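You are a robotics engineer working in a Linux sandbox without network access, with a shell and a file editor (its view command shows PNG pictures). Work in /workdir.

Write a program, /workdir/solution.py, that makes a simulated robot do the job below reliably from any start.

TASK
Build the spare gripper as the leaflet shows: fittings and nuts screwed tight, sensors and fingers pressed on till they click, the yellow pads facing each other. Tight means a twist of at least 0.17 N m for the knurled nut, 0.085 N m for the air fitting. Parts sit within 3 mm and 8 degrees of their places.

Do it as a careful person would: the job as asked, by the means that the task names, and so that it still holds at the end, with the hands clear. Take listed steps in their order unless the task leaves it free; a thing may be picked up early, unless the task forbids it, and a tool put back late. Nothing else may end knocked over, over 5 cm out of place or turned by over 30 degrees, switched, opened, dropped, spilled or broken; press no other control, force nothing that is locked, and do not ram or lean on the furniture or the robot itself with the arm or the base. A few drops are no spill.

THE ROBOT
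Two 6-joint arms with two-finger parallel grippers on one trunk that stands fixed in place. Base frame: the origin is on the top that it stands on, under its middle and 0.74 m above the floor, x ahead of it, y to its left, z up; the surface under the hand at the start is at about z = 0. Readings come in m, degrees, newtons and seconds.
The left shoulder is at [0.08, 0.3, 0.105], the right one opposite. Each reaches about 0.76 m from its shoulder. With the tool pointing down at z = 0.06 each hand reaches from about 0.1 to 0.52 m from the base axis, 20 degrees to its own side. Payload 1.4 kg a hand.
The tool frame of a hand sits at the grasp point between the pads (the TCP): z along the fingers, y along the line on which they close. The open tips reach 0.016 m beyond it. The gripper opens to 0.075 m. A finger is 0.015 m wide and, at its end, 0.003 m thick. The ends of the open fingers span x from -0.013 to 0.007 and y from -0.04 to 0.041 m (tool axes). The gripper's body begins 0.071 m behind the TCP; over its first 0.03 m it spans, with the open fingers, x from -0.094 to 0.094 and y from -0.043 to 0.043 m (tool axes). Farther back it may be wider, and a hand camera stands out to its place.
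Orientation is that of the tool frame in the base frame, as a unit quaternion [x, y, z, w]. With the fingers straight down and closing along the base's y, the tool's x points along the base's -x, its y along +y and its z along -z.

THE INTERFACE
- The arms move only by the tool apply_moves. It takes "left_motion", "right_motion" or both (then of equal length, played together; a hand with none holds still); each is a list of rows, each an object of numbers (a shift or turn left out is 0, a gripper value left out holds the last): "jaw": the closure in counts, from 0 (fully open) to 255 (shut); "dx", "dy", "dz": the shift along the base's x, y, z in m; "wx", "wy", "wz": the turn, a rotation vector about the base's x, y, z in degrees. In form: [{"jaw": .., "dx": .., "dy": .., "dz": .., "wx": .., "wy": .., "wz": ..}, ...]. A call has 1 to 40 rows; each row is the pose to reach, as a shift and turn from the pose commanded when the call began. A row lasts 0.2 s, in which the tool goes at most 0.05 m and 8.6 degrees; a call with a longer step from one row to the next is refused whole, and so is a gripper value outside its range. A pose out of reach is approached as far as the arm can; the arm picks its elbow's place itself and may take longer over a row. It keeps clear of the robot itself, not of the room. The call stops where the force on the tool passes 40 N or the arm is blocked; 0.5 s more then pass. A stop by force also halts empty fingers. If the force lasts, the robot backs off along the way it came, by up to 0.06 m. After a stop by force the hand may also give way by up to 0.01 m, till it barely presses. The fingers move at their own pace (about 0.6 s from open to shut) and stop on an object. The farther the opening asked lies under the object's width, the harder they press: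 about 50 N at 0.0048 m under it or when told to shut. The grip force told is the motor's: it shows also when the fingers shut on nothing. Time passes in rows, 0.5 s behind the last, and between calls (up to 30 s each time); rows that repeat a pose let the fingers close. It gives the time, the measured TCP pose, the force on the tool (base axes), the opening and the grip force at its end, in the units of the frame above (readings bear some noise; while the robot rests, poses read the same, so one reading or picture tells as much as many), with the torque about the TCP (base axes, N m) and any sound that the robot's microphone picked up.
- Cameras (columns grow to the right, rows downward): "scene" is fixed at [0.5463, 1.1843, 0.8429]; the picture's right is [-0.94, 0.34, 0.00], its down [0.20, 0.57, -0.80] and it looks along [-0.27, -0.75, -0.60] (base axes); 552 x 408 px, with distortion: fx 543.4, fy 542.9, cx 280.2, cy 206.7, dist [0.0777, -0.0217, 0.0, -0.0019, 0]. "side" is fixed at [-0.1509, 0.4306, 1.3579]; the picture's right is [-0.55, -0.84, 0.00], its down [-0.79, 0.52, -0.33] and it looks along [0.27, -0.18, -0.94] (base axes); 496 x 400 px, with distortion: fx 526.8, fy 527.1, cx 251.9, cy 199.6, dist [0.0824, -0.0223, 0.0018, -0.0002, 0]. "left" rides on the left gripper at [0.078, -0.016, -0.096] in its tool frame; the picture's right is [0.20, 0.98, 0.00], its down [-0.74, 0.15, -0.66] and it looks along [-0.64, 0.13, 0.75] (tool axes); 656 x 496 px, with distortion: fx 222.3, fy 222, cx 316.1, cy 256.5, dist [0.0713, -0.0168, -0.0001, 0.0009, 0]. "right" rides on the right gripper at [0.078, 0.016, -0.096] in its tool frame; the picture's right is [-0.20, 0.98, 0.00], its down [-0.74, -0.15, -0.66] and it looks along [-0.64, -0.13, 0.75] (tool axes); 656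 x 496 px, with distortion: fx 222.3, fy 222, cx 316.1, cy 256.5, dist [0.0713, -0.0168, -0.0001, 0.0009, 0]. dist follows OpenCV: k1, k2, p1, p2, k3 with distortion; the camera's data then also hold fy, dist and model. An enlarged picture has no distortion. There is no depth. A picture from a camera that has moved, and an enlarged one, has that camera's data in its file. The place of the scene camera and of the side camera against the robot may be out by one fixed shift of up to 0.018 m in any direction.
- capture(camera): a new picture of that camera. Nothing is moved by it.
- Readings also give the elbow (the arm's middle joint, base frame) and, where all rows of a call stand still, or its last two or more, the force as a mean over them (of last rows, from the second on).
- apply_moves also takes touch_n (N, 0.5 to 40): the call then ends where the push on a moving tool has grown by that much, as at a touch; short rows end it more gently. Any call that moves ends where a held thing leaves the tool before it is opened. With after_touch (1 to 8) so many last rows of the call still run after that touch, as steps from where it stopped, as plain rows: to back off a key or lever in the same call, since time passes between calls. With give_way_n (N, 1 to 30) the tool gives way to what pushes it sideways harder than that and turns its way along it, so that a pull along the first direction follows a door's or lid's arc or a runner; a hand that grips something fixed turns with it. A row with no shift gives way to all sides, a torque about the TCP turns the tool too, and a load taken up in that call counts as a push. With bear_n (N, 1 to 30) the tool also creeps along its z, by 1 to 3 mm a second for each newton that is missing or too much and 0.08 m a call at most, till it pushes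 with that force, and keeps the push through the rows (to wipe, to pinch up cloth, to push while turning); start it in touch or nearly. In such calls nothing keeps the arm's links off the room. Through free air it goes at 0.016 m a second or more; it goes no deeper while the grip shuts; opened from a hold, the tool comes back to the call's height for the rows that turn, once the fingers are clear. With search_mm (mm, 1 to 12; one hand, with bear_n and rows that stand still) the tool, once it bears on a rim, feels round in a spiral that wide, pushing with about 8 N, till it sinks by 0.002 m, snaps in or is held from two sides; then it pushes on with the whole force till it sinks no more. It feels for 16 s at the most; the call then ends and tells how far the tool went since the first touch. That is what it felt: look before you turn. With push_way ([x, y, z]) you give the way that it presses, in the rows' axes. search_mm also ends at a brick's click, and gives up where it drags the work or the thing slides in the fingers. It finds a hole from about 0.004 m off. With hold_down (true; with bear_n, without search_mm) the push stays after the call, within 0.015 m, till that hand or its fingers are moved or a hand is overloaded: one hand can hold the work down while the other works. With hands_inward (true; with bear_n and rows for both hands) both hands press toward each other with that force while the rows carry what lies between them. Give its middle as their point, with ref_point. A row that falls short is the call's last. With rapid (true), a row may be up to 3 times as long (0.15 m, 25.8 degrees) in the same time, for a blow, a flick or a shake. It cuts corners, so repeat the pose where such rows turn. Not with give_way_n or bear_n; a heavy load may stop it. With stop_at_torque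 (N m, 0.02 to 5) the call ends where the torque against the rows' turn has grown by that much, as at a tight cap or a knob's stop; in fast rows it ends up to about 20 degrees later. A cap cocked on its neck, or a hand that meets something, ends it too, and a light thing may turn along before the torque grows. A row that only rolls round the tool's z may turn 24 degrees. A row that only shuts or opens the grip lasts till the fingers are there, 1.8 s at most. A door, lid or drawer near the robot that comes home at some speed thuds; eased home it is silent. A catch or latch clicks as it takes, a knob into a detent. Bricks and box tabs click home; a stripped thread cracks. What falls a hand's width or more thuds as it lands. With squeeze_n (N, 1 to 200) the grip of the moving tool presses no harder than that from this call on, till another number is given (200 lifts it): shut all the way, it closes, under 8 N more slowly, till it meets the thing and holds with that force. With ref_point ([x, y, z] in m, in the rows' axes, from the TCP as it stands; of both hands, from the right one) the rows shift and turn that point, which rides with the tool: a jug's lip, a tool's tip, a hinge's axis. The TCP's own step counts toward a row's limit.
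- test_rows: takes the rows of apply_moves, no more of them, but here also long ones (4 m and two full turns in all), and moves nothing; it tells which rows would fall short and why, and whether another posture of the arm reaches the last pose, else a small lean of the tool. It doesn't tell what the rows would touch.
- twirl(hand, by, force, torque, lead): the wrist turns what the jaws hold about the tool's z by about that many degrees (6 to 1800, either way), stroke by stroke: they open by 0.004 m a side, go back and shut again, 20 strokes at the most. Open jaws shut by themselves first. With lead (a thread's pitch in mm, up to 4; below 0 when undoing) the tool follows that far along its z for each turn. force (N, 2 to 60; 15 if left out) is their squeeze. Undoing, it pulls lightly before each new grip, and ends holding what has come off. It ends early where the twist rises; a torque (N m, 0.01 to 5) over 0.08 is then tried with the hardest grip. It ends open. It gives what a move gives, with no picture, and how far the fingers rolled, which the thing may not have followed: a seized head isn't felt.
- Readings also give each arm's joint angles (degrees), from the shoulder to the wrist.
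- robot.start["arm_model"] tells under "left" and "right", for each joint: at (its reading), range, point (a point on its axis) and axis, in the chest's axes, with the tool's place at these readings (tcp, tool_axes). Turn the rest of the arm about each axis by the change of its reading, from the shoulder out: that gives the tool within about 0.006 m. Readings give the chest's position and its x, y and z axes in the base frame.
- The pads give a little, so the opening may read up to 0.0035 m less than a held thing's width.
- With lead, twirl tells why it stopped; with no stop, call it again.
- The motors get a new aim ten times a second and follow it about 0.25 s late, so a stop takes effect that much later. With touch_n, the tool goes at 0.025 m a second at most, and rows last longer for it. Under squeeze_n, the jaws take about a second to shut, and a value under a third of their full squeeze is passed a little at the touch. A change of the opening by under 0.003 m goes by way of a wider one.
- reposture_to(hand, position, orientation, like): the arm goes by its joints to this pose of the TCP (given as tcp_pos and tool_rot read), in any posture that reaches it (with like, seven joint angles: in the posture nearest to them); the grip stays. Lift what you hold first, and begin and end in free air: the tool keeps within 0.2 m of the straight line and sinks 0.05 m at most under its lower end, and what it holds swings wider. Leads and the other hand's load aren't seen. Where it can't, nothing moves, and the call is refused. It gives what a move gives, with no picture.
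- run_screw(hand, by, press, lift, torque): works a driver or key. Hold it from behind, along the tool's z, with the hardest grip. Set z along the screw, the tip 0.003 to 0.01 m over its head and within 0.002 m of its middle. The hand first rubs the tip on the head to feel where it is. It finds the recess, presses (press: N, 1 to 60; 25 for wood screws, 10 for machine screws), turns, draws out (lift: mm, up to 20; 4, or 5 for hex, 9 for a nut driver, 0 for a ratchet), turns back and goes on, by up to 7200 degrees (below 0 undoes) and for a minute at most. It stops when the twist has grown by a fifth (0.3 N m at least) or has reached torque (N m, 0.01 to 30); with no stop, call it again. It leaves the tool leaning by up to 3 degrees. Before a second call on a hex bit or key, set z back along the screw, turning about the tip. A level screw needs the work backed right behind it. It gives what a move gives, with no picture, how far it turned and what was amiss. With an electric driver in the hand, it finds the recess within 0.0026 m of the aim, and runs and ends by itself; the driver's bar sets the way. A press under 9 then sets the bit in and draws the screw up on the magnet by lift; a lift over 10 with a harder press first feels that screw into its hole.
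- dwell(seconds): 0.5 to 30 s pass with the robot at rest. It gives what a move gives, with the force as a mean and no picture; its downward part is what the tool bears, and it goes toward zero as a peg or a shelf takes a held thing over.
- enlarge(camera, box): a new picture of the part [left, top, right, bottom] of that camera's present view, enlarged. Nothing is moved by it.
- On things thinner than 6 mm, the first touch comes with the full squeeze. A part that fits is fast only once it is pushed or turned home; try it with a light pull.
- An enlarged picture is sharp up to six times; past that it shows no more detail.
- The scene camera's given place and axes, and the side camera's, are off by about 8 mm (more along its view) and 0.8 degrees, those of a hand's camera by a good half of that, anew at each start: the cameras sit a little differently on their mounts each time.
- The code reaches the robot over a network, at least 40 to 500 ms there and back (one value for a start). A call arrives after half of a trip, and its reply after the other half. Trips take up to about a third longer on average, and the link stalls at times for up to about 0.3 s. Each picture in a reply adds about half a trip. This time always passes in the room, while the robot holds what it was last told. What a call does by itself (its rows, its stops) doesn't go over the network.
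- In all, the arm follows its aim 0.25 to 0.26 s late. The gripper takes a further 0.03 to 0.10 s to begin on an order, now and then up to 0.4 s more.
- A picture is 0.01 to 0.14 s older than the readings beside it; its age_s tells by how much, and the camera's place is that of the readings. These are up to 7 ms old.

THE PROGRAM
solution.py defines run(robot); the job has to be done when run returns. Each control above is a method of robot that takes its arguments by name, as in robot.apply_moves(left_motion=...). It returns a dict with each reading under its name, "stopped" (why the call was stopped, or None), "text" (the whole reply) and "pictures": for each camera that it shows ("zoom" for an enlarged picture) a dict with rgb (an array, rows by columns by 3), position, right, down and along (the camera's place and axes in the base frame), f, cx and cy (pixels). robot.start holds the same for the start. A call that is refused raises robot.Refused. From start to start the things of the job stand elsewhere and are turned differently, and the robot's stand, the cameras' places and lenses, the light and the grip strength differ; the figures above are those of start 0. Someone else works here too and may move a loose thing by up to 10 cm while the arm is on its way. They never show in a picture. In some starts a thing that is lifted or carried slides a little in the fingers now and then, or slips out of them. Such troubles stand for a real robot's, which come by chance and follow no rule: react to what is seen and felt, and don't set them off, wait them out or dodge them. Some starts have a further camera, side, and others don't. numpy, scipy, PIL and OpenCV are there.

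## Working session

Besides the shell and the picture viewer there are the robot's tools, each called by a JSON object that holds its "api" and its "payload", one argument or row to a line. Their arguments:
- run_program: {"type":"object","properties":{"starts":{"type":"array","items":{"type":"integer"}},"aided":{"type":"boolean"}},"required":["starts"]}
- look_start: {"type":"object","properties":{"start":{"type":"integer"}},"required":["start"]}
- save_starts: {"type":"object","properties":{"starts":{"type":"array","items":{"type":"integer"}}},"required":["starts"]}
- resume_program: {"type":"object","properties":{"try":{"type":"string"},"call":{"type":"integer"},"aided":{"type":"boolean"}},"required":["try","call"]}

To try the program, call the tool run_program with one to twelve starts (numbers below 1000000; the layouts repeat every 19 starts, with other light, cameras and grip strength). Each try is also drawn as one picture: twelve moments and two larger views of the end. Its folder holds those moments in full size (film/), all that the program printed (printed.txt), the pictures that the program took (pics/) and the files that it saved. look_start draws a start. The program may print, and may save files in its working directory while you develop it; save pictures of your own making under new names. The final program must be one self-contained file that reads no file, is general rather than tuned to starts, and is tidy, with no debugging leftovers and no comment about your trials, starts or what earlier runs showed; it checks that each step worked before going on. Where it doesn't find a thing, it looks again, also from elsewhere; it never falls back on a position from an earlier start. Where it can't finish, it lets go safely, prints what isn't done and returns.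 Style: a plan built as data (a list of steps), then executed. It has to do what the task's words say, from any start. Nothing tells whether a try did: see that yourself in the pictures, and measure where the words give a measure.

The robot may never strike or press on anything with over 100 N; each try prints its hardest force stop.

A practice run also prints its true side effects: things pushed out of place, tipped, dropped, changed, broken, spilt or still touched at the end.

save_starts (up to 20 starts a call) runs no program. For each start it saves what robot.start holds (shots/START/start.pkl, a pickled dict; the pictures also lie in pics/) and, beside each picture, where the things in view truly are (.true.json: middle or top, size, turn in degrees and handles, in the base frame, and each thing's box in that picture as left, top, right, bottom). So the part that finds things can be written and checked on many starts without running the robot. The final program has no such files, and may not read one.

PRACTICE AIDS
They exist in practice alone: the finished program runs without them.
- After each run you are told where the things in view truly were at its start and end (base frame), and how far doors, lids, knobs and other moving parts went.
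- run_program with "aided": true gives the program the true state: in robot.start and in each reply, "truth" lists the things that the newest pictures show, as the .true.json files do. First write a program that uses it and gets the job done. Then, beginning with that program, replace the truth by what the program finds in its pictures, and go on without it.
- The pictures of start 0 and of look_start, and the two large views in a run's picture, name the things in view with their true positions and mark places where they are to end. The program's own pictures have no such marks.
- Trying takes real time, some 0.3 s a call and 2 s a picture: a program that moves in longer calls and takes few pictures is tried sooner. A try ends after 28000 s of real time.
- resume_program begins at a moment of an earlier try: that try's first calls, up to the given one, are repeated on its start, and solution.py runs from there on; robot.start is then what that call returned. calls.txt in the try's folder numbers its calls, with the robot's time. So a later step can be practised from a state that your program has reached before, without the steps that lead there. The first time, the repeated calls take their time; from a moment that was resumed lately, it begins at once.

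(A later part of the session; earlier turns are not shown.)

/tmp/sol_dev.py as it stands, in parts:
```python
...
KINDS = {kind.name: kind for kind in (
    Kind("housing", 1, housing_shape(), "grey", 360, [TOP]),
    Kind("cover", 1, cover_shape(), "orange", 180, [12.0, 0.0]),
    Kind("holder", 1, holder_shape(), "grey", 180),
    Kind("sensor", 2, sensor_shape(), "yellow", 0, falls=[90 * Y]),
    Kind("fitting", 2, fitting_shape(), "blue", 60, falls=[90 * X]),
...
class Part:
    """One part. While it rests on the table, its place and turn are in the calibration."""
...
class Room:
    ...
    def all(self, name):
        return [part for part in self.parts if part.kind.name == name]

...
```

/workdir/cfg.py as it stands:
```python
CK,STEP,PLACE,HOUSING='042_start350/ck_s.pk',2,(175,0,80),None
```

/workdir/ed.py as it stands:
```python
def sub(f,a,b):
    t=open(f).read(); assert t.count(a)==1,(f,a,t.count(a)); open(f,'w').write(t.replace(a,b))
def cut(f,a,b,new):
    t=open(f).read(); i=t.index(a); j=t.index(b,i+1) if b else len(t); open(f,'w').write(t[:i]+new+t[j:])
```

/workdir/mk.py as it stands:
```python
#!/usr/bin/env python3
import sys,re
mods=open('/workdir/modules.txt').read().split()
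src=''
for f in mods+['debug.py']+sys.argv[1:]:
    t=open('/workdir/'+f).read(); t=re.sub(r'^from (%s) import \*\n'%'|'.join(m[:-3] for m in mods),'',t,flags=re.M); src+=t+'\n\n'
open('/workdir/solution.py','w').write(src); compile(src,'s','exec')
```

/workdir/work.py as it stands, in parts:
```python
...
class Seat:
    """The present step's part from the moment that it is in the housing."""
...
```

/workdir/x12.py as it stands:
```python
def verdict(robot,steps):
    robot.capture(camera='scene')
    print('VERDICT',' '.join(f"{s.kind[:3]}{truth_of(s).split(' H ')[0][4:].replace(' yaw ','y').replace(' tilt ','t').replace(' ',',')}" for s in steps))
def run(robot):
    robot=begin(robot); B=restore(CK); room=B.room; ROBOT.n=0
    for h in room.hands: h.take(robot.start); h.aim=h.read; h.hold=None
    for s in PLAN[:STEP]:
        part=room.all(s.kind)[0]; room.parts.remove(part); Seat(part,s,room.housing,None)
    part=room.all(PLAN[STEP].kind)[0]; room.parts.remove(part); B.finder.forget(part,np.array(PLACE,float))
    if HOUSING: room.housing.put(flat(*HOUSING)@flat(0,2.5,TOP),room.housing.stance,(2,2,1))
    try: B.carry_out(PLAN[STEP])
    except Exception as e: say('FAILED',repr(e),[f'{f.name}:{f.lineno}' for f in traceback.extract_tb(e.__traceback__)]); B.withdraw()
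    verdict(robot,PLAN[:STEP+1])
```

```bash
cd /workdir; cat route.py; cat find.py
```

```text
from find import *

LEANS = np.array([0, 7, -7, 15, -15, 25, -25, 35, -35, 45, -45, 90, -90, 135, -135])
TIPS = np.array([(4, 0, 15.5, 1), (-4, 0, 15.5, 1), (6.5, 0, 12.8, 1)])  # corners of the fingertips in the tool's frame
RELAY = 25.0  # the cost of setting a part down on the way


class Grip:
    """How a kind of part is held: the point between the pads and its width there.

    It can be held at a yaw of every pitch degrees, and has that width at every flats degrees.
    Raised by hover, the fingertips are clear of its top.
    """

    def __init__(self, point, width, pitch=15, flats=15, alike=True, hover=28):
        self.point, self.width, self.alike, self.hover, self.opening = point, width, alike, hover, min(width + 16, OPEN)
        yaws = np.arange(0, 360, pitch)
        self.askew = yaws % flats > 0
        self.tools = np.array([[upright(point, yaw, lean) @ pose(-10 * Z) for yaw in yaws] for lean in LEANS])

    def on(self, at):
        """The tool poses on a part at a pose, raised a little where the fingertips would touch the table."""
        tools = at @ self.tools
        tools[..., 2, 3] += (1.5 - (tools[..., 2, :] @ TIPS.T).min(-1)).clip(0, 5)
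        return tools

    def merged(self, costs):
        """Costs by hand, lean and yaw, without the yaw where the part is alike at all of them."""
        return costs.min(-1, keepdims=True) if self.alike else costs


class Pinch:
    """Another way to hold a part, which only serves to get it out of a tight place.

    The fingers close on a line through the point: on the given one, or else on any that is square to the part's axis.
    """
    hover = 28

    def __init__(self, point, width, line=None):
        self.point, self.width, self.line, self.opening = point, width, line, width + 10

    def on(self, at):
        """The tool poses on a part at a pose: for each line, as upright as it allows and leaning about it."""
        level = unit(np.cross(Z, at[2, :3]) + 0.01 * X)
        lines = [turn(Z * yaw) @ level for yaw in range(0, 360, 20)] if self.line is None else [self.line, -self.line]
        frames = [pose(carry(at, self.point), squared(np.c_[np.cross(Z, y), y, y * y[2] - Z])) for y in lines @ at[:3, :3].T]
        return np.array([[frame @ pose(rot=turn(Y * lean)) @ pose(-10 * Z) for frame in frames] for lean in LEANS[:9]])


GRIPS = {"fitting": Grip((0, 0, 19), 18, flats=60), "pinion": Grip((0, 0, 20), 13.8), "dowel": Grip((0, 0, 24), 10),
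         "nut": Grip((0, 0, 14), 24), "sensor": Grip((0, 0, 28), 16, hover=31), "cover": Grip((0, 0, 7), 56, 180),
         "rack": Grip((-26, 0, 30), 9, 90, alike=False), "finger": Grip((0, 7.85, 30), 21.5, 90, 180, alike=False, hover=48)}
PINCHES = {"fitting": [Pinch((0, 0, 16), 19), Pinch((0, 0, 28), 16.5), Pinch((0, 0, 18), 36, Z)],
           "pinion": [Pinch((0, 0, 7), 20), Pinch((0, 0, 20), 13.8), Pinch((0, 0, 13), 26, Z)],
           "dowel": [Pinch((0, 0, z), 10) for z in (7, 14, 21)] + [Pinch((0, 0, 14), 28, Z)],
           "nut": [Pinch((0, 0, 12), 24), Pinch((0, 0, 9), 18, Z)],
           "sensor": [Pinch((0, 0, 10), 12), Pinch((0, 0, 28), 16), Pinch((0, 0, 23.5), 47, Z)],
           "cover": [Pinch((x, 0, 7), 56, Y) for x in (-70, -50, -25, 0, 25, 50, 70)],
           "rack": [Pinch((x, 0, z), width, line) for x in (-8, 10, 28) for z, width, line in ((8, 14.4, Y), (5.75, 11.5, Z))],
           "finger": [Pinch((1, 7.85, 30), 21.5, Y), Pinch((2, 7.85, 50), 21.5, Y), Pinch((2.8, 7.85, 55), 15, X),
                      Pinch((-1.2, 0, 10), 18, X), Pinch((-1.2, 0, 10), 37, Y)]}


def grasp_costs(room, grip, at, rise, opening, skip=None, leans=180, cant=0.3):
    """By hand, lean and yaw: how awkward it is to hold a part at a pose and to lift it straight up by rise."""
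    tools = grip.on(at)
    costs = np.full((2,) + tools.shape[:2], np.inf)
    for hand, cost in zip(room.hands, costs):
        margin = np.minimum(hand.margin(tools), hand.margin(pose(Z * rise) @ tools))
        slant = np.degrees(np.arccos(-tools[..., 2, 2].clip(-1, 1)))
        fair = (margin > 0.5) & (slant < 50) & (np.abs(LEANS[:len(tools), None]) <= leans) & (np.abs(tools[..., 2, 1]) < cant)
        if fair.any():
            clear, height = room.clearance(hand, tools[fair], opening, skip)
            bearing, roll = hand.chain.posture(tools[fair])[0][:, (0, 5)].T
            cost[fair] = (0.25 * slant[fair] + 20 * np.abs(tools[fair][:, 2, 1]) + 0.1 * (-hand.sign * bearing - 60).clip(0)
                          + 0.3 * (10 - margin[fair]).clip(0) + 0.01 * np.abs(roll) + (np.abs(roll) - 105).clip(0)
                          + 0.06 * (14 - clear).clip(0) ** 2 + np.where(clear < 0, 40, 0)
                          + np.where((clear < -12) | (height < 0), np.inf, 0))
        cost += room.aversion(hand, tools)
    return costs


def site_costs(room, step):
    """The same for a part on its way into the assembly; a screw wants room to turn, and is worth a detour."""
    grip, at = GRIPS[step.kind], room.housing.at @ step.site
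    costs = grasp_costs(room, grip, at, step.entry + 4, grip.width + step.play, leans=25)
    if step.thread:
        roomy = (costs < 40) & (np.array([hand.margin(grip.on(at)) for hand in room.hands]) > 4)
        free = np.cumprod([np.roll(roomy, i, -1) for i in range(9)], 0).sum(0)
        costs = costs + 2 * (9 - free) + np.where(free < 3, 30, 0)
        return 3.5 * (costs - min(costs.min(), 99))
    return np.where(grip.askew, np.inf, costs)


def eased(room, part, route):
    """The route's grasp, shifted and turned a little where that keeps the fingers farther from the neighbours."""
    turns = (0, 5, -5) if part.stance.upright and not part.kind.period else (0,)
    options = [(part.at @ flat(0, 0, 0, by) @ route.grasp, shift, by) for shift in (0, 1.5, -1.5, 3, -3) for by in turns]
    tools = np.array([pose(shift * unit(np.cross(Z, tool[:3, 1]))) @ tool for tool, shift, _ in options])
    clear = room.clearance(route.hand, tools, route.grip.opening, part)[0]
    merit = np.minimum(clear, 5) - [0.2 * abs(shift) + 0.02 * abs(by) for _, shift, by in options]
    return tools[np.nan_to_num(merit, nan=-99).argmax()]


def way_out(room, part):
    """The level shift that takes a part out from under whatever would stop it from being lifted."""
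    points, lift = carry(part.at, part.shape.points[::5]), np.outer((14, 22, 30), Z)
    least = min(room.distance(points, part).min(), 0) - 1.5

    def fouling(shifts):
        return max(least - room.distance(points + shifts[:, None], part).min(), 0)

    if not fouling(lift):
        return np.zeros(3)
    ways = [turn(Z * yaw) @ X * length for yaw in range(0, 360, 30) for length in range(10, 61, 10)]
    way = min(ways, key=lambda way: 3 * fouling(way + lift) + fouling(np.outer((0.5, 1), way)) + 0.1 * np.linalg.norm(way))
    return way + 10 * unit(way)


def free_rests(room, part):
    """Poses in which the part could be set down: open spots for either hand and for both, at several turns."""
    spots = np.mgrid[130:400:15, -360:361:15, 10:11].reshape(3, -1).T.astype(float)
    space = room.distance(spots, part) - part.kind.reach
    merit = np.minimum(space, 55) - 0.05 * np.abs(spots[:, 0] - 250) - 100 * (space < 6)
    chosen = []
    for lane in (-220, -60, 60, 220):
        best = np.argmax(merit - 0.12 * np.abs(spots[:, 1] - lane))
        chosen += [spots[best]] * int(space[best] > 6)
        merit[np.linalg.norm(spots - spots[best], axis=1) < 60] -= 30
    stances = [min((s for s in part.kind.stances if s.upright), key=lambda s: s.rest[2, 3])]
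    if not part.stance.upright:
        stances += [s for s in part.kind.stances if abs(s.rest[2, 2]) < 0.5]
    return [(flat(x, y, 0, yaw) @ pose(-carry(stance.rest, part.kind.middle) * (1, 1, 0)) @ stance.rest, stance)
            for x, y, _ in chosen for stance in stances
            for yaw in range(0, part.kind.period or 360, 45) if not (yaw and stance.upright and part.kind.period < 90)]


Route = namedtuple("Route", "cost hand grip grasp goal stance")


def plan_route(room, part, step):
    route = best_route(room, part, step)
    if np.isinf(route.cost):
        raise Lost(part)
    return route


def best_route(room, part, step):
    """The next carry that brings a part nearer to its site.

    It gives the hand, its grip and pose on the part, and the part's goal: on the table in a stance, else in the housing.
    A part that is pinched has none; it goes to any free spot.
    """
    grip = GRIPS[part.kind.name]
    here = grasp_costs(room, grip, part.at, 10, grip.opening, part, cant=0.65 if part.odd else 0.3)
    for hand, cost in zip(room.hands, here):
        cost -= 5 * near(grip.on(part.at), hand.tool, 70, 9)
    here[..., grip.askew & part.stance.upright] = np.inf
    ends = [(step.site, None, site_costs(room, step))]
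    onward = np.array([0.0])
    if (grip.merged(here) + grip.merged(ends[0][2])).min() > RELAY:
        ends += [(at, stance, grasp_costs(room, grip, at, 10, grip.opening, part)) for at, stance in free_rests(room, part)]
        onward = np.r_[0, np.full(len(ends) - 1, np.inf)]
    costs = np.array([grip.merged(cost) for _, _, cost in ends])
    for _ in range(3):
        held = (costs + onward[:, None, None, None]).min(0)
        onward[1:] = RELAY + (costs[1:] + held).min((1, 2, 3))
    totals = costs + onward[:, None, None, None] + grip.merged(here)
    end, side, lean, yaw = np.unravel_index(totals.argmin(), totals.shape)
    goal, stance, there = ends[end]
    first, last = (here[side, lean].argmin(), there[side, lean].argmin()) if grip.alike else (yaw, yaw)
    route = Route(totals.min(), room.hands[side], grip, inv(part.at) @ grip.on(part.at)[lean, first],
                  goal @ grip.tools[lean, last] @ inv(grip.tools[lean, first]), stance)
    awkward = here[side, lean, first] if np.isfinite(route.cost) else np.inf
    if awkward > 50:
        pinched = min(pinch_routes(room, part), key=attrgetter("cost"))
        if pinched.cost + 10 < awkward:
            return pinched._replace(cost=pinched.cost + 3 * RELAY)
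    return route


def pinch_routes(room, part):
    """For each pinch, the best way to take up a part with it."""
    for pinch in PINCHES[part.kind.name]:
        costs = grasp_costs(room, pinch, part.at, 10, pinch.opening, cant=1)
        side, lean, yaw = np.unravel_index(costs.argmin(), costs.shape)
        yield Route(costs.min() + 0.15 * np.linalg.norm(pinch.point - part.kind.middle), room.hands[side], pinch,
                    inv(part.at) @ pinch.on(part.at)[lean, yaw], None, None)
from tumble import *

TABLE = (-40, 640, -640, 640)
# Tool poses from which the left hand overlooks its side (x, y, z, yaw, lean); the right hand mirrors them.
SURVEY = [(360, 290, 235, 0, 20), (340, 130, 235, -25, 20), (180, 130, 185, -100, 13), (215, 170, 175, -40, 7),
          (350, 300, 190, 65, 22), (225, 330, 130, 100, 15), (235, 300, 165, 0, 5)]
GROUPS = [("housing", "cover", "holder"), ("nut", "pinion", "fitting"), ("sensor", "finger"), ("rack", "dowel")]


class Finder:
    """Finds the parts in the hand cameras' pictures."""

    def __init__(self, room):
        self.room, self.missing = room, [kind for kind in KINDS.values() for _ in range(kind.count)]
        self.misses, self.clues, self.falls, self.random = [], [], {}, np.random.default_rng(0)

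    def survey(self):
        """The first look at the table."""
        views = []
        for hand in self.room.hands:
            for index, (x, y, z, yaw, lean) in enumerate(SURVEY):
                with suppress(Blocked):
                    hand.swing([upright((x, y * hand.sign, z), yaw * hand.sign, lean)], opening=OPEN)
                if not index:
                    hand.find_camera()
                views.append(hand.look())
            hand.table = table_colour(views[-len(SURVEY):])
        self.calibrate(views)
        self.take_stock(views, TABLE)
        self.missing = [kind for kind in self.missing if kind.name != "holder"]

    def calibrate(self, views):
        """Learns the arms' errors from the parts of striking colour, which even a single view shows well."""
        marks = {}
        for names in (("cover",), ("sensor",), ("nut", "pinion"), ("fitting",)):
            found = [c for view in views for kind in map(KINDS.get, names)
                     for c in spot(kind, kind.stances[:1], [view.hand.place(view)], TABLE, marks, 3, 3.0) if c.worth > 0.55]
            for candidate in sorted(found, key=lambda c: -c.worth):
                sighting = candidate.sightings[0]
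                view = sighting.view.hand.place(sighting.view)
                at = view.pose @ sighting.relative
                apart = {part: np.linalg.norm(part.at[:2, 3] - at[:2, 3]) for part in marks}
                alike = sorted((part for part in marks if part.kind is candidate.kind), key=apart.get)
                known = next((part for part in alike if view not in marks[part] and part.learn(sighting, 20)), None)
                if known:
                    marks[known].append(view)
                elif len(alike) < candidate.kind.count and candidate.worth > 0.6 and min(apart.values(), default=99) > 25:
                    part = Part(candidate.kind, self.room.calibration)
                    part.put(at, candidate.stance)
                    part.learn(sighting)
                    marks[part] = [view]

    def take_stock(self, views, area, dropped=None):
        """Adds the missing parts in the views: those that clearly stand upright, then those that a close look bears out."""
        for sure in (True, False):
            for names in GROUPS:
                looks = 8
                for candidate in self.candidates(views, area, names, dropped, sure):
                    if candidate.kind not in self.missing or any(map(candidate.clashes, self.room.parts)):
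                        continue
                    if candidate.worth > 0.6:
                        self.add(candidate)
                    elif not sure and looks and candidate.worth > 0.3:
                        looks -= 1
                        self.inspect(candidate)
            self.room.clutter.carve([view.hand.place(view) for view in views], self.room.parts)

    def candidates(self, views, area, names, dropped, upright):
        """The guesses at missing parts of some kinds, the best first."""
        for view in views:
            view.hand.place(view)
        found = []
        for kind in dict.fromkeys(self.missing):
            if kind.name in names:
                stances = kind.stances[:1] if upright and kind is not dropped else kind.stances
                count = self.missing.count(kind) + (18 if kind.name == "dowel" else 3)
                found += spot(kind, stances, views, area, self.room.parts, count)
        for candidate in found:
            candidate.worth -= 0.12 * (candidate.stance is not candidate.kind.stances[0] and candidate.kind is not dropped)
            candidate.worth -= 0.15 * self.missed(candidate)
        return sorted(found, key=lambda candidate: -candidate.worth)

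    def missed(self, candidate):
        """How often a part of this kind was looked for in vain at this place."""
        places = [place for kind, place in self.misses if kind is candidate.kind]
        return sum(np.linalg.norm(place[:2] - candidate.middle[:2]) < 12 for place in places)

    def inspect(self, candidate):
        """Takes a close look at a doubtful candidate from a safe distance, and adds the part if it is there."""
        kind, (x, y, _) = candidate.kind, candidate.middle
        points = carry(candidate.at, kind.shape.points[::len(kind.shape.points) // 12])
        options = sorted(self.vantages(), key=lambda option: -self.shown(*option, points, 70 + kind.reach).sum())
        hand = next((hand for hand, tool in options[:3] if self.visit(hand, tool)), None)
        if hand:
            view, span = hand.look(candidate.middle, 2.6 * kind.reach + 45), kind.reach
            area = x - span, x + span, y - span, y + span
            guesses = [candidate] + spot(kind, kind.stances, [view], area, self.room.parts, 3)
            best = max((guess.prove(view) for guess in guesses), key=attrgetter("worth"))
            note("inspect", view, kind.shape, best.at, best.sightings[0].match, screens=[([k for k, v in SHAPES.items() if v is s], a) for s, a, _ in candidate.screens], stance=kind.stances.index(best.stance), guess=candidate.at, table=hand.table, truth=ROBOT.truths[0])
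            say("inspect", kind.name, kind.stances.index(candidate.stance), (round(x), round(y)), "->", kind.stances.index(best.stance), best.middle, "proof", round(best.worth, 2), true_gap(best))
            if best.worth > 0.57 and not any(map(best.clashes, self.room.parts)):
                return self.add(best)
        self.misses.append((kind, np.array([x, y])))

    def add(self, candidate):
        room = self.room
        part = Part(candidate.kind, room.calibration, candidate.worth)
        part.put(candidate.at, candidate.stance, (6, 6, 10))
        for sighting in candidate.sightings:
            if sighting.worth > 0.5 and sighting.seen > 0.7:
                part.learn(sighting, 20)
        room.parts.append(part)
        self.missing.remove(part.kind)
        say("found", part.kind.name, (part.kind.stances + [part.stance]).index(part.stance), part.middle, round(yaw_of(part.at)), round(part.worth, 2), true_gap(part))
        if part.stance is KINDS["cover"].stances[0] and not room.all(REST.name):
            rest = Part(REST, room.calibration)
            rest.put(part.at, REST.stances[0], (0, 0, 0))
            room.parts.append(rest)

    def forget(self, part, place):
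        """Counts a part as missing near a place; what was taken for it is clutter till the table is seen there."""
        self.missing.append(part.kind)
        self.clues.append((part.kind, place, part not in self.room.parts))
        if part in self.room.parts:
            self.room.parts.remove(part)
            self.room.clutter.heights[self.room.clutter.under(part)] = 30
            self.misses.append((part.kind, part.middle))
        else:
            self.falls[part.kind] = place

    def require(self, *names):
        """Makes sure that the lost parts are found again, and that a part of each of these kinds is known."""
        while self.clues:
            if self.clues[0][0] in self.missing:
                self.search(*self.clues[0])
            self.clues.pop(0)
        for name in names:
            if not self.room.all(name):
                self.search(next(kind for kind in self.missing if kind.name == name))

    def search(self, kind, near=None, dropped=False):
        """Looks for a missing part from new places: round a point if one is given, then all over the table."""
        rounds = [] if near is None else [(near[0] + np.array([-r, r]), near[1] + np.array([-r, r]), count)
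                                          for r, count in ((125, 4), (230, 7))]
        before = self.missing.count(kind)
        for index, (xs, ys, count) in enumerate(rounds + [(TABLE[:2], TABLE[2:], 14)] * 3):
            area = (*np.clip(xs, *TABLE[:2]), *np.clip(ys, *TABLE[2:]))
            self.take_stock(self.overlook(area, count), area, kind if dropped else None)
            if self.missing.count(kind) < before:
                if kind in self.falls:
                    self.reconsider(self.room.all(kind.name)[-1])
                return
            if index % 2 and kind in self.falls and self.rummage(kind, self.falls[kind], 0.87 - 0.05 * index):
                return
        raise Hopeless(f"the {kind.name} can't be found")

    def rummage(self, kind, near, least):
        """Looks for a part that fell near a point and lies anyhow, first on the large things; tells whether it was found."""
        apart = lambda place: np.linalg.norm((place - near)[:2])
        places = [part.middle for part in self.large() + self.room.all(REST.name) if apart(part.middle) < 260]
        for x, y, _ in sorted(places, key=apart) + [near]:
            area = x - 110, x + 110, y - 110, y + 110
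            best = self.tumbled(kind, self.overlook(area, 6), area)
            if best.worth > least:
                self.add(best)
                return True

    def reconsider(self, part):
        """Seeks the pose of a fallen part anew if it is so near to other things that it may lean on them."""
        room, (x, y, _), span = self.room, part.middle, part.kind.reach + 20
        if room.distance(carry(part.at, part.shape.points), part).min() < 4:
            views = self.overlook((x - span, x + span, y - span, y + span), 6)
            room.parts.remove(part)
            best = self.tumbled(part.kind, views, (x - 30, x + 30, y - 30, y + 30))
            room.parts.append(part)
            if best.worth > 0.82:
                part.put(best.at, best.stance, (6, 6, 10))

    def tumbled(self, kind, views, area):
        """The best candidate for a part that lies anyhow in an area."""
        views, found = self.steadied(views), []
        for score, at in Tumble(kind, views, self.room, area, self.random).best():
            candidate = Candidate(kind, kind.odd_stance(at), at, [], self.room.parts)
            matches = [Sighting(view, kind.shape, at, (1, 1, 1, 2, 2, 2), 1.5, candidate.screens).match for view in views]
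            candidate.worth = (score + sum(sorted(matches)[-3:]) / 3) / 2 - 0.15 * self.missed(candidate)
            found.append(candidate)
        best = max(found, key=attrgetter("worth"))  # debug
        say("rummage", kind.name, np.round(area), "->", best.middle, round(np.degrees(np.arccos(best.at[2, 2].clip(-1, 1)))), round(best.worth, 2), true_gap(best))
        return max(found, key=attrgetter("worth"))

    def steadied(self, views):
        """Corrects the pose of each view that shows the housing, so that the views agree closely."""
        housing = self.room.housing
        for view in views:
            sighting = seek(view, housing.shape, housing.at, (3, 3, 3, 1, 1, 3), 8, by="match")
            if sighting.match > 0.45:
                shift = housing.at @ inv(sighting.at)
                view.pose, view.screens = shift @ view.pose, [(shape, shift @ at, grow) for shape, at, grow in view.screens]
        return views

    def vantages(self):
        """Hands and tool poses all over the table that are well clear of everything."""
        options = []
        for hand in self.room.hands:
            polars = self.random.uniform((-120, 110, 90, -35, 0, -105), (120, 480, 240, 0, 0, 105), (1200, 6))
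            tools = np.array([hand.chain.tool(polar) for polar in polars])
            tools = tools[hand.margin(tools) > 4]
            options += [(hand, tool) for tool in tools[np.minimum(*self.room.clearance(hand, tools, OPEN)) > 30]]
        return options

    def shown(self, hand, tool, points, enough):
        """How well a hand's camera would show each point (0 to 1); nearer than enough is no better."""
        hand.lens.pose = tool @ hand.mount()
        eye, pixels = hand.lens.pose[:3, 3], hand.lens.project(points)
        shown = ((pixels > np.add(WIDE[:2], 25)) & (pixels < np.subtract(WIDE[2:], 25))).all(1)
        for shape, at, reach in [(claw_shape(OPEN), tool, np.inf)] + [(p.shape, p.at, p.kind.reach + 30) for p in self.large()]:
            close = shown & (np.linalg.norm(points - at[:3, 3], axis=1) < reach)
            if close.any():
                shown[close] = ~shape.hides(carry(inv(at), eye), carry(inv(at), points[close]), 3)
        return shown * np.minimum(enough / np.linalg.norm(points - eye, axis=1), 1) ** 2

    def large(self):
        return [part for part in self.room.parts if part.kind.name in GROUPS[0]]

    def visit(self, hand, tool):
        """Takes a hand to a pose for a look; tells whether it got there."""
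        with suppress(Blocked):
            self.room.park(self.room.other(hand))
            self.room.travel(hand, tool, None if hand.hold else OPEN)
            return True

    def overlook(self, area, count):
        """Views that together show an area well, each part of it from several sides, and most of all the nooks."""
        cells = np.mgrid[area[0]:area[1]:16, area[2]:area[3]:16, 12:13].reshape(3, -1).T.astype(float)
        need = 1.0 * (self.room.clutter.distance(cells + 60 * Z) > 0) + 0.3
        for part in self.large():
            need += 6 * (part.shape.distance(carry(inv(part.at), cells)) < 25)
        options, chosen = [(hand, tool, self.shown(hand, tool, cells, 250)) for hand, tool in self.vantages()], []
        for _ in range(count):
            apart = lambda tool: min([np.linalg.norm(tool[:3, 3] - other[:3, 3]) for _, other in chosen] + [110])
            hand, tool, shown = max(options, key=lambda option: option[2] @ need * apart(option[1]))
            chosen.append((hand, tool))
            need = need * (1 - 0.7 * shown)
        chosen.sort(key=lambda choice: (choice[0].sign, choice[0].chain.polar(choice[1])[0]))
        views = [hand.look() for hand, tool in chosen if self.visit(hand, tool)]
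        for view in views: note("over", view, more=[], n=id(view))
        return views
```

{"api": "resume_program", "payload": {
  "try": "040_start350",
  "call": 269,
  "aided": true
}}

```text
start 350: the program crashed; ended at 480 s after 0 calls; force stops 0; side effects: none; picture: runs/044_start350/film.png
truly, at the start (base frame, m): gripper housing middle [0.177, -0.008, 0.03], turned 19.0 degrees; pinion middle [0.018, 0.08, 0.013], turned 46.0 degrees; gripper cover middle [0.37, 0.163, 0.016], turned -88.0 degrees; toothed jaw middle [0.339, -0.072, 0.018], turned -26.0 degrees; dowel pin middle [0.36, -0.38, 0.014], turned 11.0 degrees; toothed jaw middle [0.225, 0.324, 0.018], turned 79.0 degrees; dowel pin middle [0.34, -0.449, 0.014], turned 164.0 degrees; gripper finger middle [0.386, 0.312, 0.034], turned 69.0 degrees; knurled nut middle [0.214, -0.384, 0.009], turned 1.0 degrees; air fitting middle [0.369, -0.184, 0.018], turned -14.0 degrees; jaw sensor middle [0.393, -0.243, 0.024], turned 12.0 degrees; gripper finger middle [0.207, 0.23, 0.034], turned 97.0 degrees; knurled nut middle [0.235, -0.455, 0.009], turned -41.0 degrees; air fitting middle [0.071, -0.127, 0.018], turned -128.0 degrees; jaw sensor middle [0.323, -0.139, 0.024], turned -165.0 degrees; pin holder middle [0.303, -0.32, 0.013], turned -90.0 degrees
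truly, at the end (base frame, m): gripper housing middle [0.176, -0.009, 0.03], turned 17.0 degrees; pinion middle [0.168, 0.007, 0.035], turned -86.0 degrees; gripper cover middle [0.37, 0.163, 0.016], turned -88.0 degrees; toothed jaw middle [0.339, -0.072, 0.018], turned -26.0 degrees; dowel pin middle [0.36, -0.38, 0.014], turned 11.0 degrees; toothed jaw middle [0.225, 0.324, 0.018], turned 79.0 degrees; dowel pin middle [0.34, -0.449, 0.014], turned 164.0 degrees; gripper finger middle [0.386, 0.312, 0.034], turned 69.0 degrees; knurled nut middle [0.214, -0.384, 0.009], turned 1.0 degrees; air fitting middle [0.214, -0.051, 0.048], turned 7.0 degrees; jaw sensor middle [0.393, -0.243, 0.024], turned 12.0 degrees; gripper finger middle [0.207, 0.23, 0.034], turned 97.0 degrees; knurled nut middle [0.235, -0.455, 0.009], turned -41.0 degrees; air fitting middle [0.167, -0.066, 0.048], turned -56.0 degrees; jaw sensor middle [0.323, -0.139, 0.024], turned -165.0 degrees; heat sink middle [0.183, 0.408, 0.027], turned -86.0 degrees
Traceback (most recent call last):
  File "solution.py", line 2500, in run
    part=room.all(s.kind)[0]; room.parts.remove(part); Seat(part,s,room.housing,None)
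         ~~~~~~~~~~~~~~~~^^^
IndexError: list index out of range
```

```bash
cd /workdir; python - <<'E'
from ed import *
sub('x12.py',"""        part=room.all(s.kind)[0]; room.parts.remove(part); Seat(part,s,room.housing,None)""","""        if room.all(s.kind): part=room.all(s.kind)[0]; room.parts.remove(part)
        else: part=Part(KINDS[s.kind],room.calibration); B.finder.missing.remove(part.kind)
        Seat(part,s,room.housing,None)""")
E
grep -a "found" runs/042_start350/log.txt | cut -c1-160; ./mk.py cfg.py x12.py; grep -n "def restore" -A25 debug.py
```

```text
[38 52s] found holder 0 [ 302.93 -318.71   13.  ] 90 0.82 true [ 0.1 -1.3] yaw -90.0 tilt 0
[38 52s] found cover 0 [370.01 167.63  16.  ] 92 0.76 true [-0.  -4.6] yaw -88.0 tilt 0
[38 52s] found housing 0 [177.06  -5.31  34.98] 19 0.6 true [-0.1 -2.7] yaw 19.0 tilt 0
[38 52s] found nut 0 [ 214.13 -383.28    8.9 ] 0 0.71 true [-0.1 -0.7] yaw 1.0 tilt 0
[38 52s] found nut 0 [ 234.31 -453.9     8.9 ] 0 0.69 true [ 0.7 -1.1] yaw -41.0 tilt 0
[38 52s] found pinion 0 [16.75 81.64 13.  ] 0 0.67 true [ 1.3 -1.6] yaw 46.0 tilt 0
[38 52s] found fitting 0 [ 369.84 -182.22   18.65] -13 0.65 true [-0.8 -1.8] yaw -14.0 tilt 0
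[38 52s] found finger 0 [386.77 317.07  34.  ] 69 0.75 true [-0.8 -5.1] yaw 69.0 tilt 0
[38 52s] found sensor 0 [ 394.1  -241.61   23.75] 0 0.74 true [-1.1 -1.4] yaw 12.0 tilt 0
[38 52s] found sensor 0 [ 324.12 -136.4    23.75] 0 0.73 true [-1.1 -2.6] yaw -165.0 tilt 0
[38 52s] found finger 0 [206.  234.4  34. ] 97 0.7 true [ 1.  -4.4] yaw 97.0 tilt 0
[38 52s] found rack 0 [225.27 328.92  18.  ] 80 0.78 true [-0.3 -4.9] yaw 79.0 tilt 0
[38 52s] found rack 0 [339.17 -69.65  18.  ] -26 0.7 true [-0.2 -2.4] yaw -26.0 tilt 0
[43 104s] found dowel 0 [ 358.79 -382.04   14.  ] 0 0.77 true [1.2 2. ] yaw 11.0 tilt 0
[45 108s] found dowel 0 [ 338.28 -451.71   14.  ] 0 0.71 true [1.7 2.7] yaw 164.0 tilt 0
49:def restore(path):
50-    ROBOT.n,obj=Up(open('/workdir/runs/'+path,'rb')).load(); return obj
51-def begin(robot):
52-    global ROBOT
53-    ROBOT=Counted(robot); return ROBOT
54-
55-import traceback
56-def P_(t): return flat(t['centre'][0]*1000,t['centre'][1]*1000,t['foot_top_z'][0]*1000,t['yaw'])
57-def true_gap(part):
58-    T=[t for tr in ROBOT.truths[-1:]+ROBOT.truths[:1] for t in tr if NAMES.get(t['name'])==part.kind.name]
59-    if not T: return ''
60-    t=min(T,key=lambda t:np.linalg.norm(np.multiply(t['centre'],1000)-part.middle)); return f"true {(np.multiply(t['centre'],1000)-part.middle)[:2].round(1)} yaw {t['yaw']} tilt {t['tilt']}"
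61-def truth_of(step):
62-    T=ROBOT.truth or []; H=[t for t in T if t['name']=='gripper housing']; M=[t for t in T if NAMES.get(t['name'])==step.kind]
63-    if not H or not M: return ''
64-    Hh=P_(H[0])@flat(0,2.5,TOP); t=min(M,key=lambda t:np.linalg.norm((inv(Hh)@P_(t))[:3,3]-step.site[:3,3])); r=inv(Hh)@P_(t)
65-    return f"TRUE {(r[:3,3]-step.site[:3,3]).round(1)} yaw {yaw_of(inv(step.site)@r):.0f} tilt {t['tilt']} H {H[0]['centre'][:2]} {H[0]['yaw']}"
```

{"api": "resume_program", "payload": {
  "try": "040_start350",
  "call": 269,
  "aided": true
}}

```text
start 350: the program ran to its end; ended at 2152 s after 496 calls; force stops 0; side effects: none; picture: runs/045_start350/film.png
truly, at the start (base frame, m): gripper housing middle [0.177, -0.008, 0.03], turned 19.0 degrees; pinion middle [0.018, 0.08, 0.013], turned 46.0 degrees; gripper cover middle [0.37, 0.163, 0.016], turned -88.0 degrees; toothed jaw middle [0.339, -0.072, 0.018], turned -26.0 degrees; dowel pin middle [0.36, -0.38, 0.014], turned 11.0 degrees; toothed jaw middle [0.225, 0.324, 0.018], turned 79.0 degrees; dowel pin middle [0.34, -0.449, 0.014], turned 164.0 degrees; gripper finger middle [0.386, 0.312, 0.034], turned 69.0 degrees; knurled nut middle [0.214, -0.384, 0.009], turned 1.0 degrees; air fitting middle [0.369, -0.184, 0.018], turned -14.0 degrees; jaw sensor middle [0.393, -0.243, 0.024], turned 12.0 degrees; gripper finger middle [0.207, 0.23, 0.034], turned 97.0 degrees; knurled nut middle [0.235, -0.455, 0.009], turned -41.0 degrees; air fitting middle [0.071, -0.127, 0.018], turned -128.0 degrees; jaw sensor middle [0.323, -0.139, 0.024], turned -165.0 degrees; pin holder middle [0.303, -0.32, 0.013], turned -90.0 degrees
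truly, at the end (base frame, m): gripper housing middle [0.24, -0.112, 0.03], turned -4.0 degrees; pinion middle [0.241, -0.095, 0.035], turned -98.0 degrees; gripper cover middle [0.37, 0.163, 0.016], turned -88.0 degrees; toothed jaw middle [0.361, -0.078, 0.018], turned -25.0 degrees; dowel pin middle [0.36, -0.38, 0.014], turned 11.0 degrees; toothed jaw middle [0.225, 0.324, 0.018], turned 79.0 degrees; dowel pin middle [0.34, -0.449, 0.014], turned 164.0 degrees; gripper finger middle [0.386, 0.312, 0.034], turned 69.0 degrees; knurled nut middle [0.214, -0.384, 0.009], turned 1.0 degrees; air fitting middle [0.261, -0.165, 0.048], turned -14.0 degrees; jaw sensor middle [0.393, -0.243, 0.024], turned 12.0 degrees; gripper finger middle [0.207, 0.23, 0.034], turned 97.0 degrees; knurled nut middle [0.235, -0.455, 0.009], turned -41.0 degrees; air fitting middle [0.212, -0.161, 0.048], turned -76.0 degrees; jaw sensor middle [0.34, -0.187, 0.008], turned -157.0 degrees; heat sink middle [0.183, 0.408, 0.027], turned -86.0 degrees
pinion: the left hand doesn't get to its place
pinion: the fingers don't get down to the pinion
pinion: the pinion isn't where it was
pinion: the pinion isn't where it was
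VERDICT fit,[-0.4,-0.,,,0.,]y-10t0 fit,[0.5,0.6,0.,]y-72t0 pin,[-0.2,14.5,-5.,]y-94t100
```

```bash
cd /workdir; cut -c1-230 runs/045_start350/log.txt | head -120
```

```text
[0 0s] travel right 1 16.1 [236.32 -72.86 131.61]
[2 487s] travel right 1 27.8 [146.91 -96.86 142.71]
[4 489s] travel right 1 13.2 [ 225. -320.  165.]
[5 494s] travel left 1 15.1 [115.62  74.14 110.14]
[7 497s] travel left 1 24.5 [234.17  17.5  143.46]
[9 501s] travel left 1 13.7 [225. 320. 165.]
[10 510s] travel right 1 12.9 [ 243.02 -146.4   148.38]
[12 513s] travel right 1 18.5 [ 109.93 -142.98  128.8 ]
[14 515s] travel right 1 15.0 [  5.25 -93.41 202.46]
[16 517s] travel right 1 15.1 [ -41.81 -115.49  105.  ]
[18 519s] travel right 1 8.3 [ 225. -320.  165.]
[19 523s] travel left 1 13.3 [ 79.66 103.12 151.37]
[21 525s] travel left 1 6.5 [208.92 131.05 146.65]
[23 531s] travel left 1 38.1 [274.75  40.89 129.91]
[25 536s] travel left 1 13.7 [225. 320. 165.]
[26 546s] travel right 1 11.1 [ 213.87 -114.55  115.29]
[28 551s] travel right 1 29.5 [166.9  -68.1  175.08]
[30 555s] travel right 1 25.4 [  96.73 -127.19  169.73]
[32 557s] travel right 1 13.8 [ 225. -320.  165.]
[33 560s] travel left 1 14.6 [109.84   2.69 126.48]
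[35 564s] travel left 1 12.8 [191.72  20.14 172.8 ]
[37 568s] travel left 1 39.2 [203.35 100.38 122.5 ]
[39 569s] rummage pinion [  67.  287. -115.  105.] -> [168.21  13.84  35.95] 92 0.93 true [-0.2 -6.8] yaw -86.0 tilt 100
[39 569s] found pinion 3 [168.21  13.84  35.95] -125 0.93 true [-0.2 -6.8] yaw -86.0 tilt 100
[39 569s] travel left 1 8.5 [160.88  14.11  90.71]
[41 605s] see pinion [-1.75 -4.06  2.12  0.66 -7.44  0.79] 0.58 0.55
[41 605s] route left 148.6 lean 90 [259.19 125.81  10.1 ]
[41 605s] eased [ 0.17 -0.17 -1.48 -0.    0.    0.  ]
[44 609s] see pinion [-1.25 -0.8  -1.04  0.06 -0.51 -0.27] 0.59 0.0
[47 612s] stuck [ -0.57  -0.8  -10.02   0.84   0.45   0.27] 2 [-0.3  2.6 23.7]
[47 612s] TROUBLE the left hand doesn't get to its place in ['mount', 'fetch', 'pick', 'settle']
[49 614s] travel left 1 2.0 [225. 320. 165.]
[50 622s] travel right 30 -1.0 [156.79   8.96  88.88]
[52 627s] see pinion [ 3.49  1.95 -2.34 -0.74  1.97  6.53] 0.59 0.0
[52 627s] route right 151.5 lean 90 [ 248.  -135.    10.1]
[52 627s] eased [-0.  0.  0.  0.  0. -0.]
[56 632s] see pinion [ 0.39  0.09  0.71 -0.   -0.36  1.72] 0.55 0.0
[61 637s] at grasp [ 1.51 -1.35 -8.16 -0.91 -0.25  0.14] true [ 0.5 -2.1] yaw -78.0 tilt 99
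[61 637s] TROUBLE the fingers don't get down to the pinion in ['mount', 'fetch', 'pick']
[63 640s] travel right 4 2.0 [ 225. -320.  165.]
[64 646s] travel left 1 4.5 [161.24   8.06  87.88]
[66 652s] see pinion [-8.38  3.41  1.03 -0.08  0.46 -0.49] 0.01 0.0
[66 652s] TROUBLE the pinion isn't where it was in ['mount', 'fetch', 'pick', 'see']
[70 657s] travel left 1 13.6 [225. 320. 165.]
[71 665s] travel right 1 15.1 [279.81 -75.14 112.9 ]
[73 669s] travel right 1 11.1 [119.6  -31.55 125.07]
[75 672s] travel right 1 13.8 [ 225. -320.  165.]
[76 676s] travel left 1 11.9 [154.95 100.26 145.2 ]
[78 681s] travel left 1 44.7 [211.29  15.31 160.89]
[80 684s] travel left 1 13.7 [225. 320. 165.]
[81 694s] travel right 1 12.3 [ 240.41 -180.6   108.91]
[83 698s] travel right 1 31.6 [232.78 -58.66 144.74]
[85 700s] travel right 1 19.2 [ 127.85 -153.76  129.69]
[87 702s] travel right 1 9.5 [ 225. -320.  165.]
[88 707s] travel left 1 14.3 [ -1.56 153.65 148.64]
[90 710s] travel left 1 0.1 [ 91.24  28.73 119.7 ]
[92 712s] travel left 3 7.5 [152.15 149.48 110.77]
[94 717s] travel left 1 24.6 [319.75 140.33 102.4 ]
[96 719s] travel left 1 13.3 [225. 320. 165.]
[97 730s] travel right 1 13.5 [296.77  24.3   95.85]
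[99 735s] travel right 1 8.1 [115.81 -97.37 189.77]
[101 741s] travel right 1 23.4 [223.17 -51.67 177.01]
[103 747s] travel right 1 23.3 [ 179.25 -142.36   93.75]
[105 749s] travel right 1 10.7 [ 225. -320.  165.]
[106 754s] travel left 1 13.2 [115.97   9.99 138.37]
[108 757s] travel left 1 26.9 [156.68 125.46 134.59]
[110 762s] rummage pinion [  67.  287. -115.  105.] -> [240.27 -92.83  33.1 ] 88 0.7 true [ 0.7 -2.2] yaw -98.0 tilt 100
[110 762s] travel left 1 11.6 [225. 320. 165.]
[111 797s] travel right 1 12.7 [387.93 101.01 114.95]
[113 802s] travel right 1 29.3 [298.36  40.96 133.87]
[115 804s] travel right 1 13.8 [ 225. -320.  165.]
[116 809s] travel left 1 13.1 [319.87 123.38 190.92]
[118 812s] travel left 1 32.0 [295.69 154.78  91.  ]
[120 815s] travel left 1 33.0 [407.04 168.41 135.67]
[122 818s] travel left 1 33.7 [311.81 264.4  133.72]
[124 820s] rummage pinion [260. 480.  57. 277.] -> [361.86  93.43  26.73] 103 0.46 true [-193.9  -86.4] yaw -86.0 tilt 100
[124 820s] travel left 1 13.7 [225. 320. 165.]
[125 854s] travel right 1 14.7 [370.03 -38.25 105.38]
[127 859s] travel right 1 38.1 [376.81  53.84 157.34]
[129 861s] travel right 1 28.7 [240.03 150.07 108.  ]
[131 866s] travel right 1 13.8 [ 225. -320.  165.]
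[132 871s] travel left 1 14.0 [348.82 154.19 139.55]
[134 873s] travel left 1 20.5 [346.66 284.57 119.01]
[136 878s] travel left 1 20.6 [440.83 183.99 203.76]
[138 885s] rummage pinion [260. 480.  58. 278.] -> [351.66 230.17  26.09] 109 0.48 true [-183.7 -223.2] yaw -86.0 tilt 100
[138 885s] travel left 1 13.7 [225. 320. 165.]
[139 918s] travel right 1 13.8 [326.22 -13.26 138.7 ]
[141 923s] travel right 1 26.1 [ 221.52 -111.33  115.32]
[143 925s] travel right 1 1.4 [ 97.43 -80.15 128.83]
[145 931s] travel right 1 13.8 [ 225. -320.  165.]
[146 934s] travel left 1 10.3 [121.08 157.52 155.88]
[148 939s] travel left 12 0.4 [83.52 75.04 93.89]
[150 947s] travel left 1 7.3 [191.62  58.12 154.39]
[152 952s] rummage pinion [  65.  285. -110.  110.] -> [246.31 -84.35  18.91] 144 0.73 true [ -5.3 -10.7] yaw -98.0 tilt 100
[152 952s] travel left 1 13.7 [225. 320. 165.]
[153 986s] travel right 1 12.1 [  87.84 -484.05  124.73]
[155 988s] travel right 1 30.4 [ 355.52 -461.12  170.39]
[157 992s] travel right 1 57.9 [ 300.93 -349.24  151.22]
[159 996s] travel right 1 22.2 [353.19 112.53 117.99]
[161 1001s] travel right 1 26.3 [175.01 170.97 123.6 ]
[163 1003s] travel right 2 14.0 [  52.52 -134.6   176.55]
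[165 1007s] travel right 30 -40.2 [ 58.73 142.85 208.89]
[165 1007s] travel right 1 13.8 [ 225. -320.  165.]
[166 1011s] travel left 1 6.8 [ 151.   -144.13  117.48]
[168 1017s] travel left 1 14.8 [220.21 -82.63 162.81]
[170 1019s] travel left 1 38.6 [169.08  74.53 139.96]
[172 1022s] travel left 1 34.3 [340.42 -27.53 134.49]
[174 1024s] travel left 1 42.7 [365.56 318.85 149.66]
[176 1028s] travel left 1 27.5 [479.33 405.77 104.51]
[178 1030s] travel left 1 5.1 [199.55 493.44 137.75]
[180 1035s] travel left 1 12.4 [225. 320. 165.]
[181 1048s] travel right 1 12.5 [  23.55 -525.24  131.59]
[183 1051s] travel right 1 7.1 [ 188.01 -430.41  141.08]
[185 1056s] travel right 1 36.5 [ 421.09 -483.89  140.24]
[187 1062s] travel right 1 57.3 [ 317.15 -350.32  130.64]
[189 1065s] travel right 2 29.6 [434.51 108.14 138.97]
[191 1071s] travel right 1 31.3 [348.04   9.04 171.87]
[193 1073s] travel right 1 26.8 [  77.89 -126.93  160.49]
[195 1078s] travel right 30 -51.5 [ 78.14 211.03 129.98]
[195 1078s] travel right 1 13.8 [ 225. -320.  165.]
```

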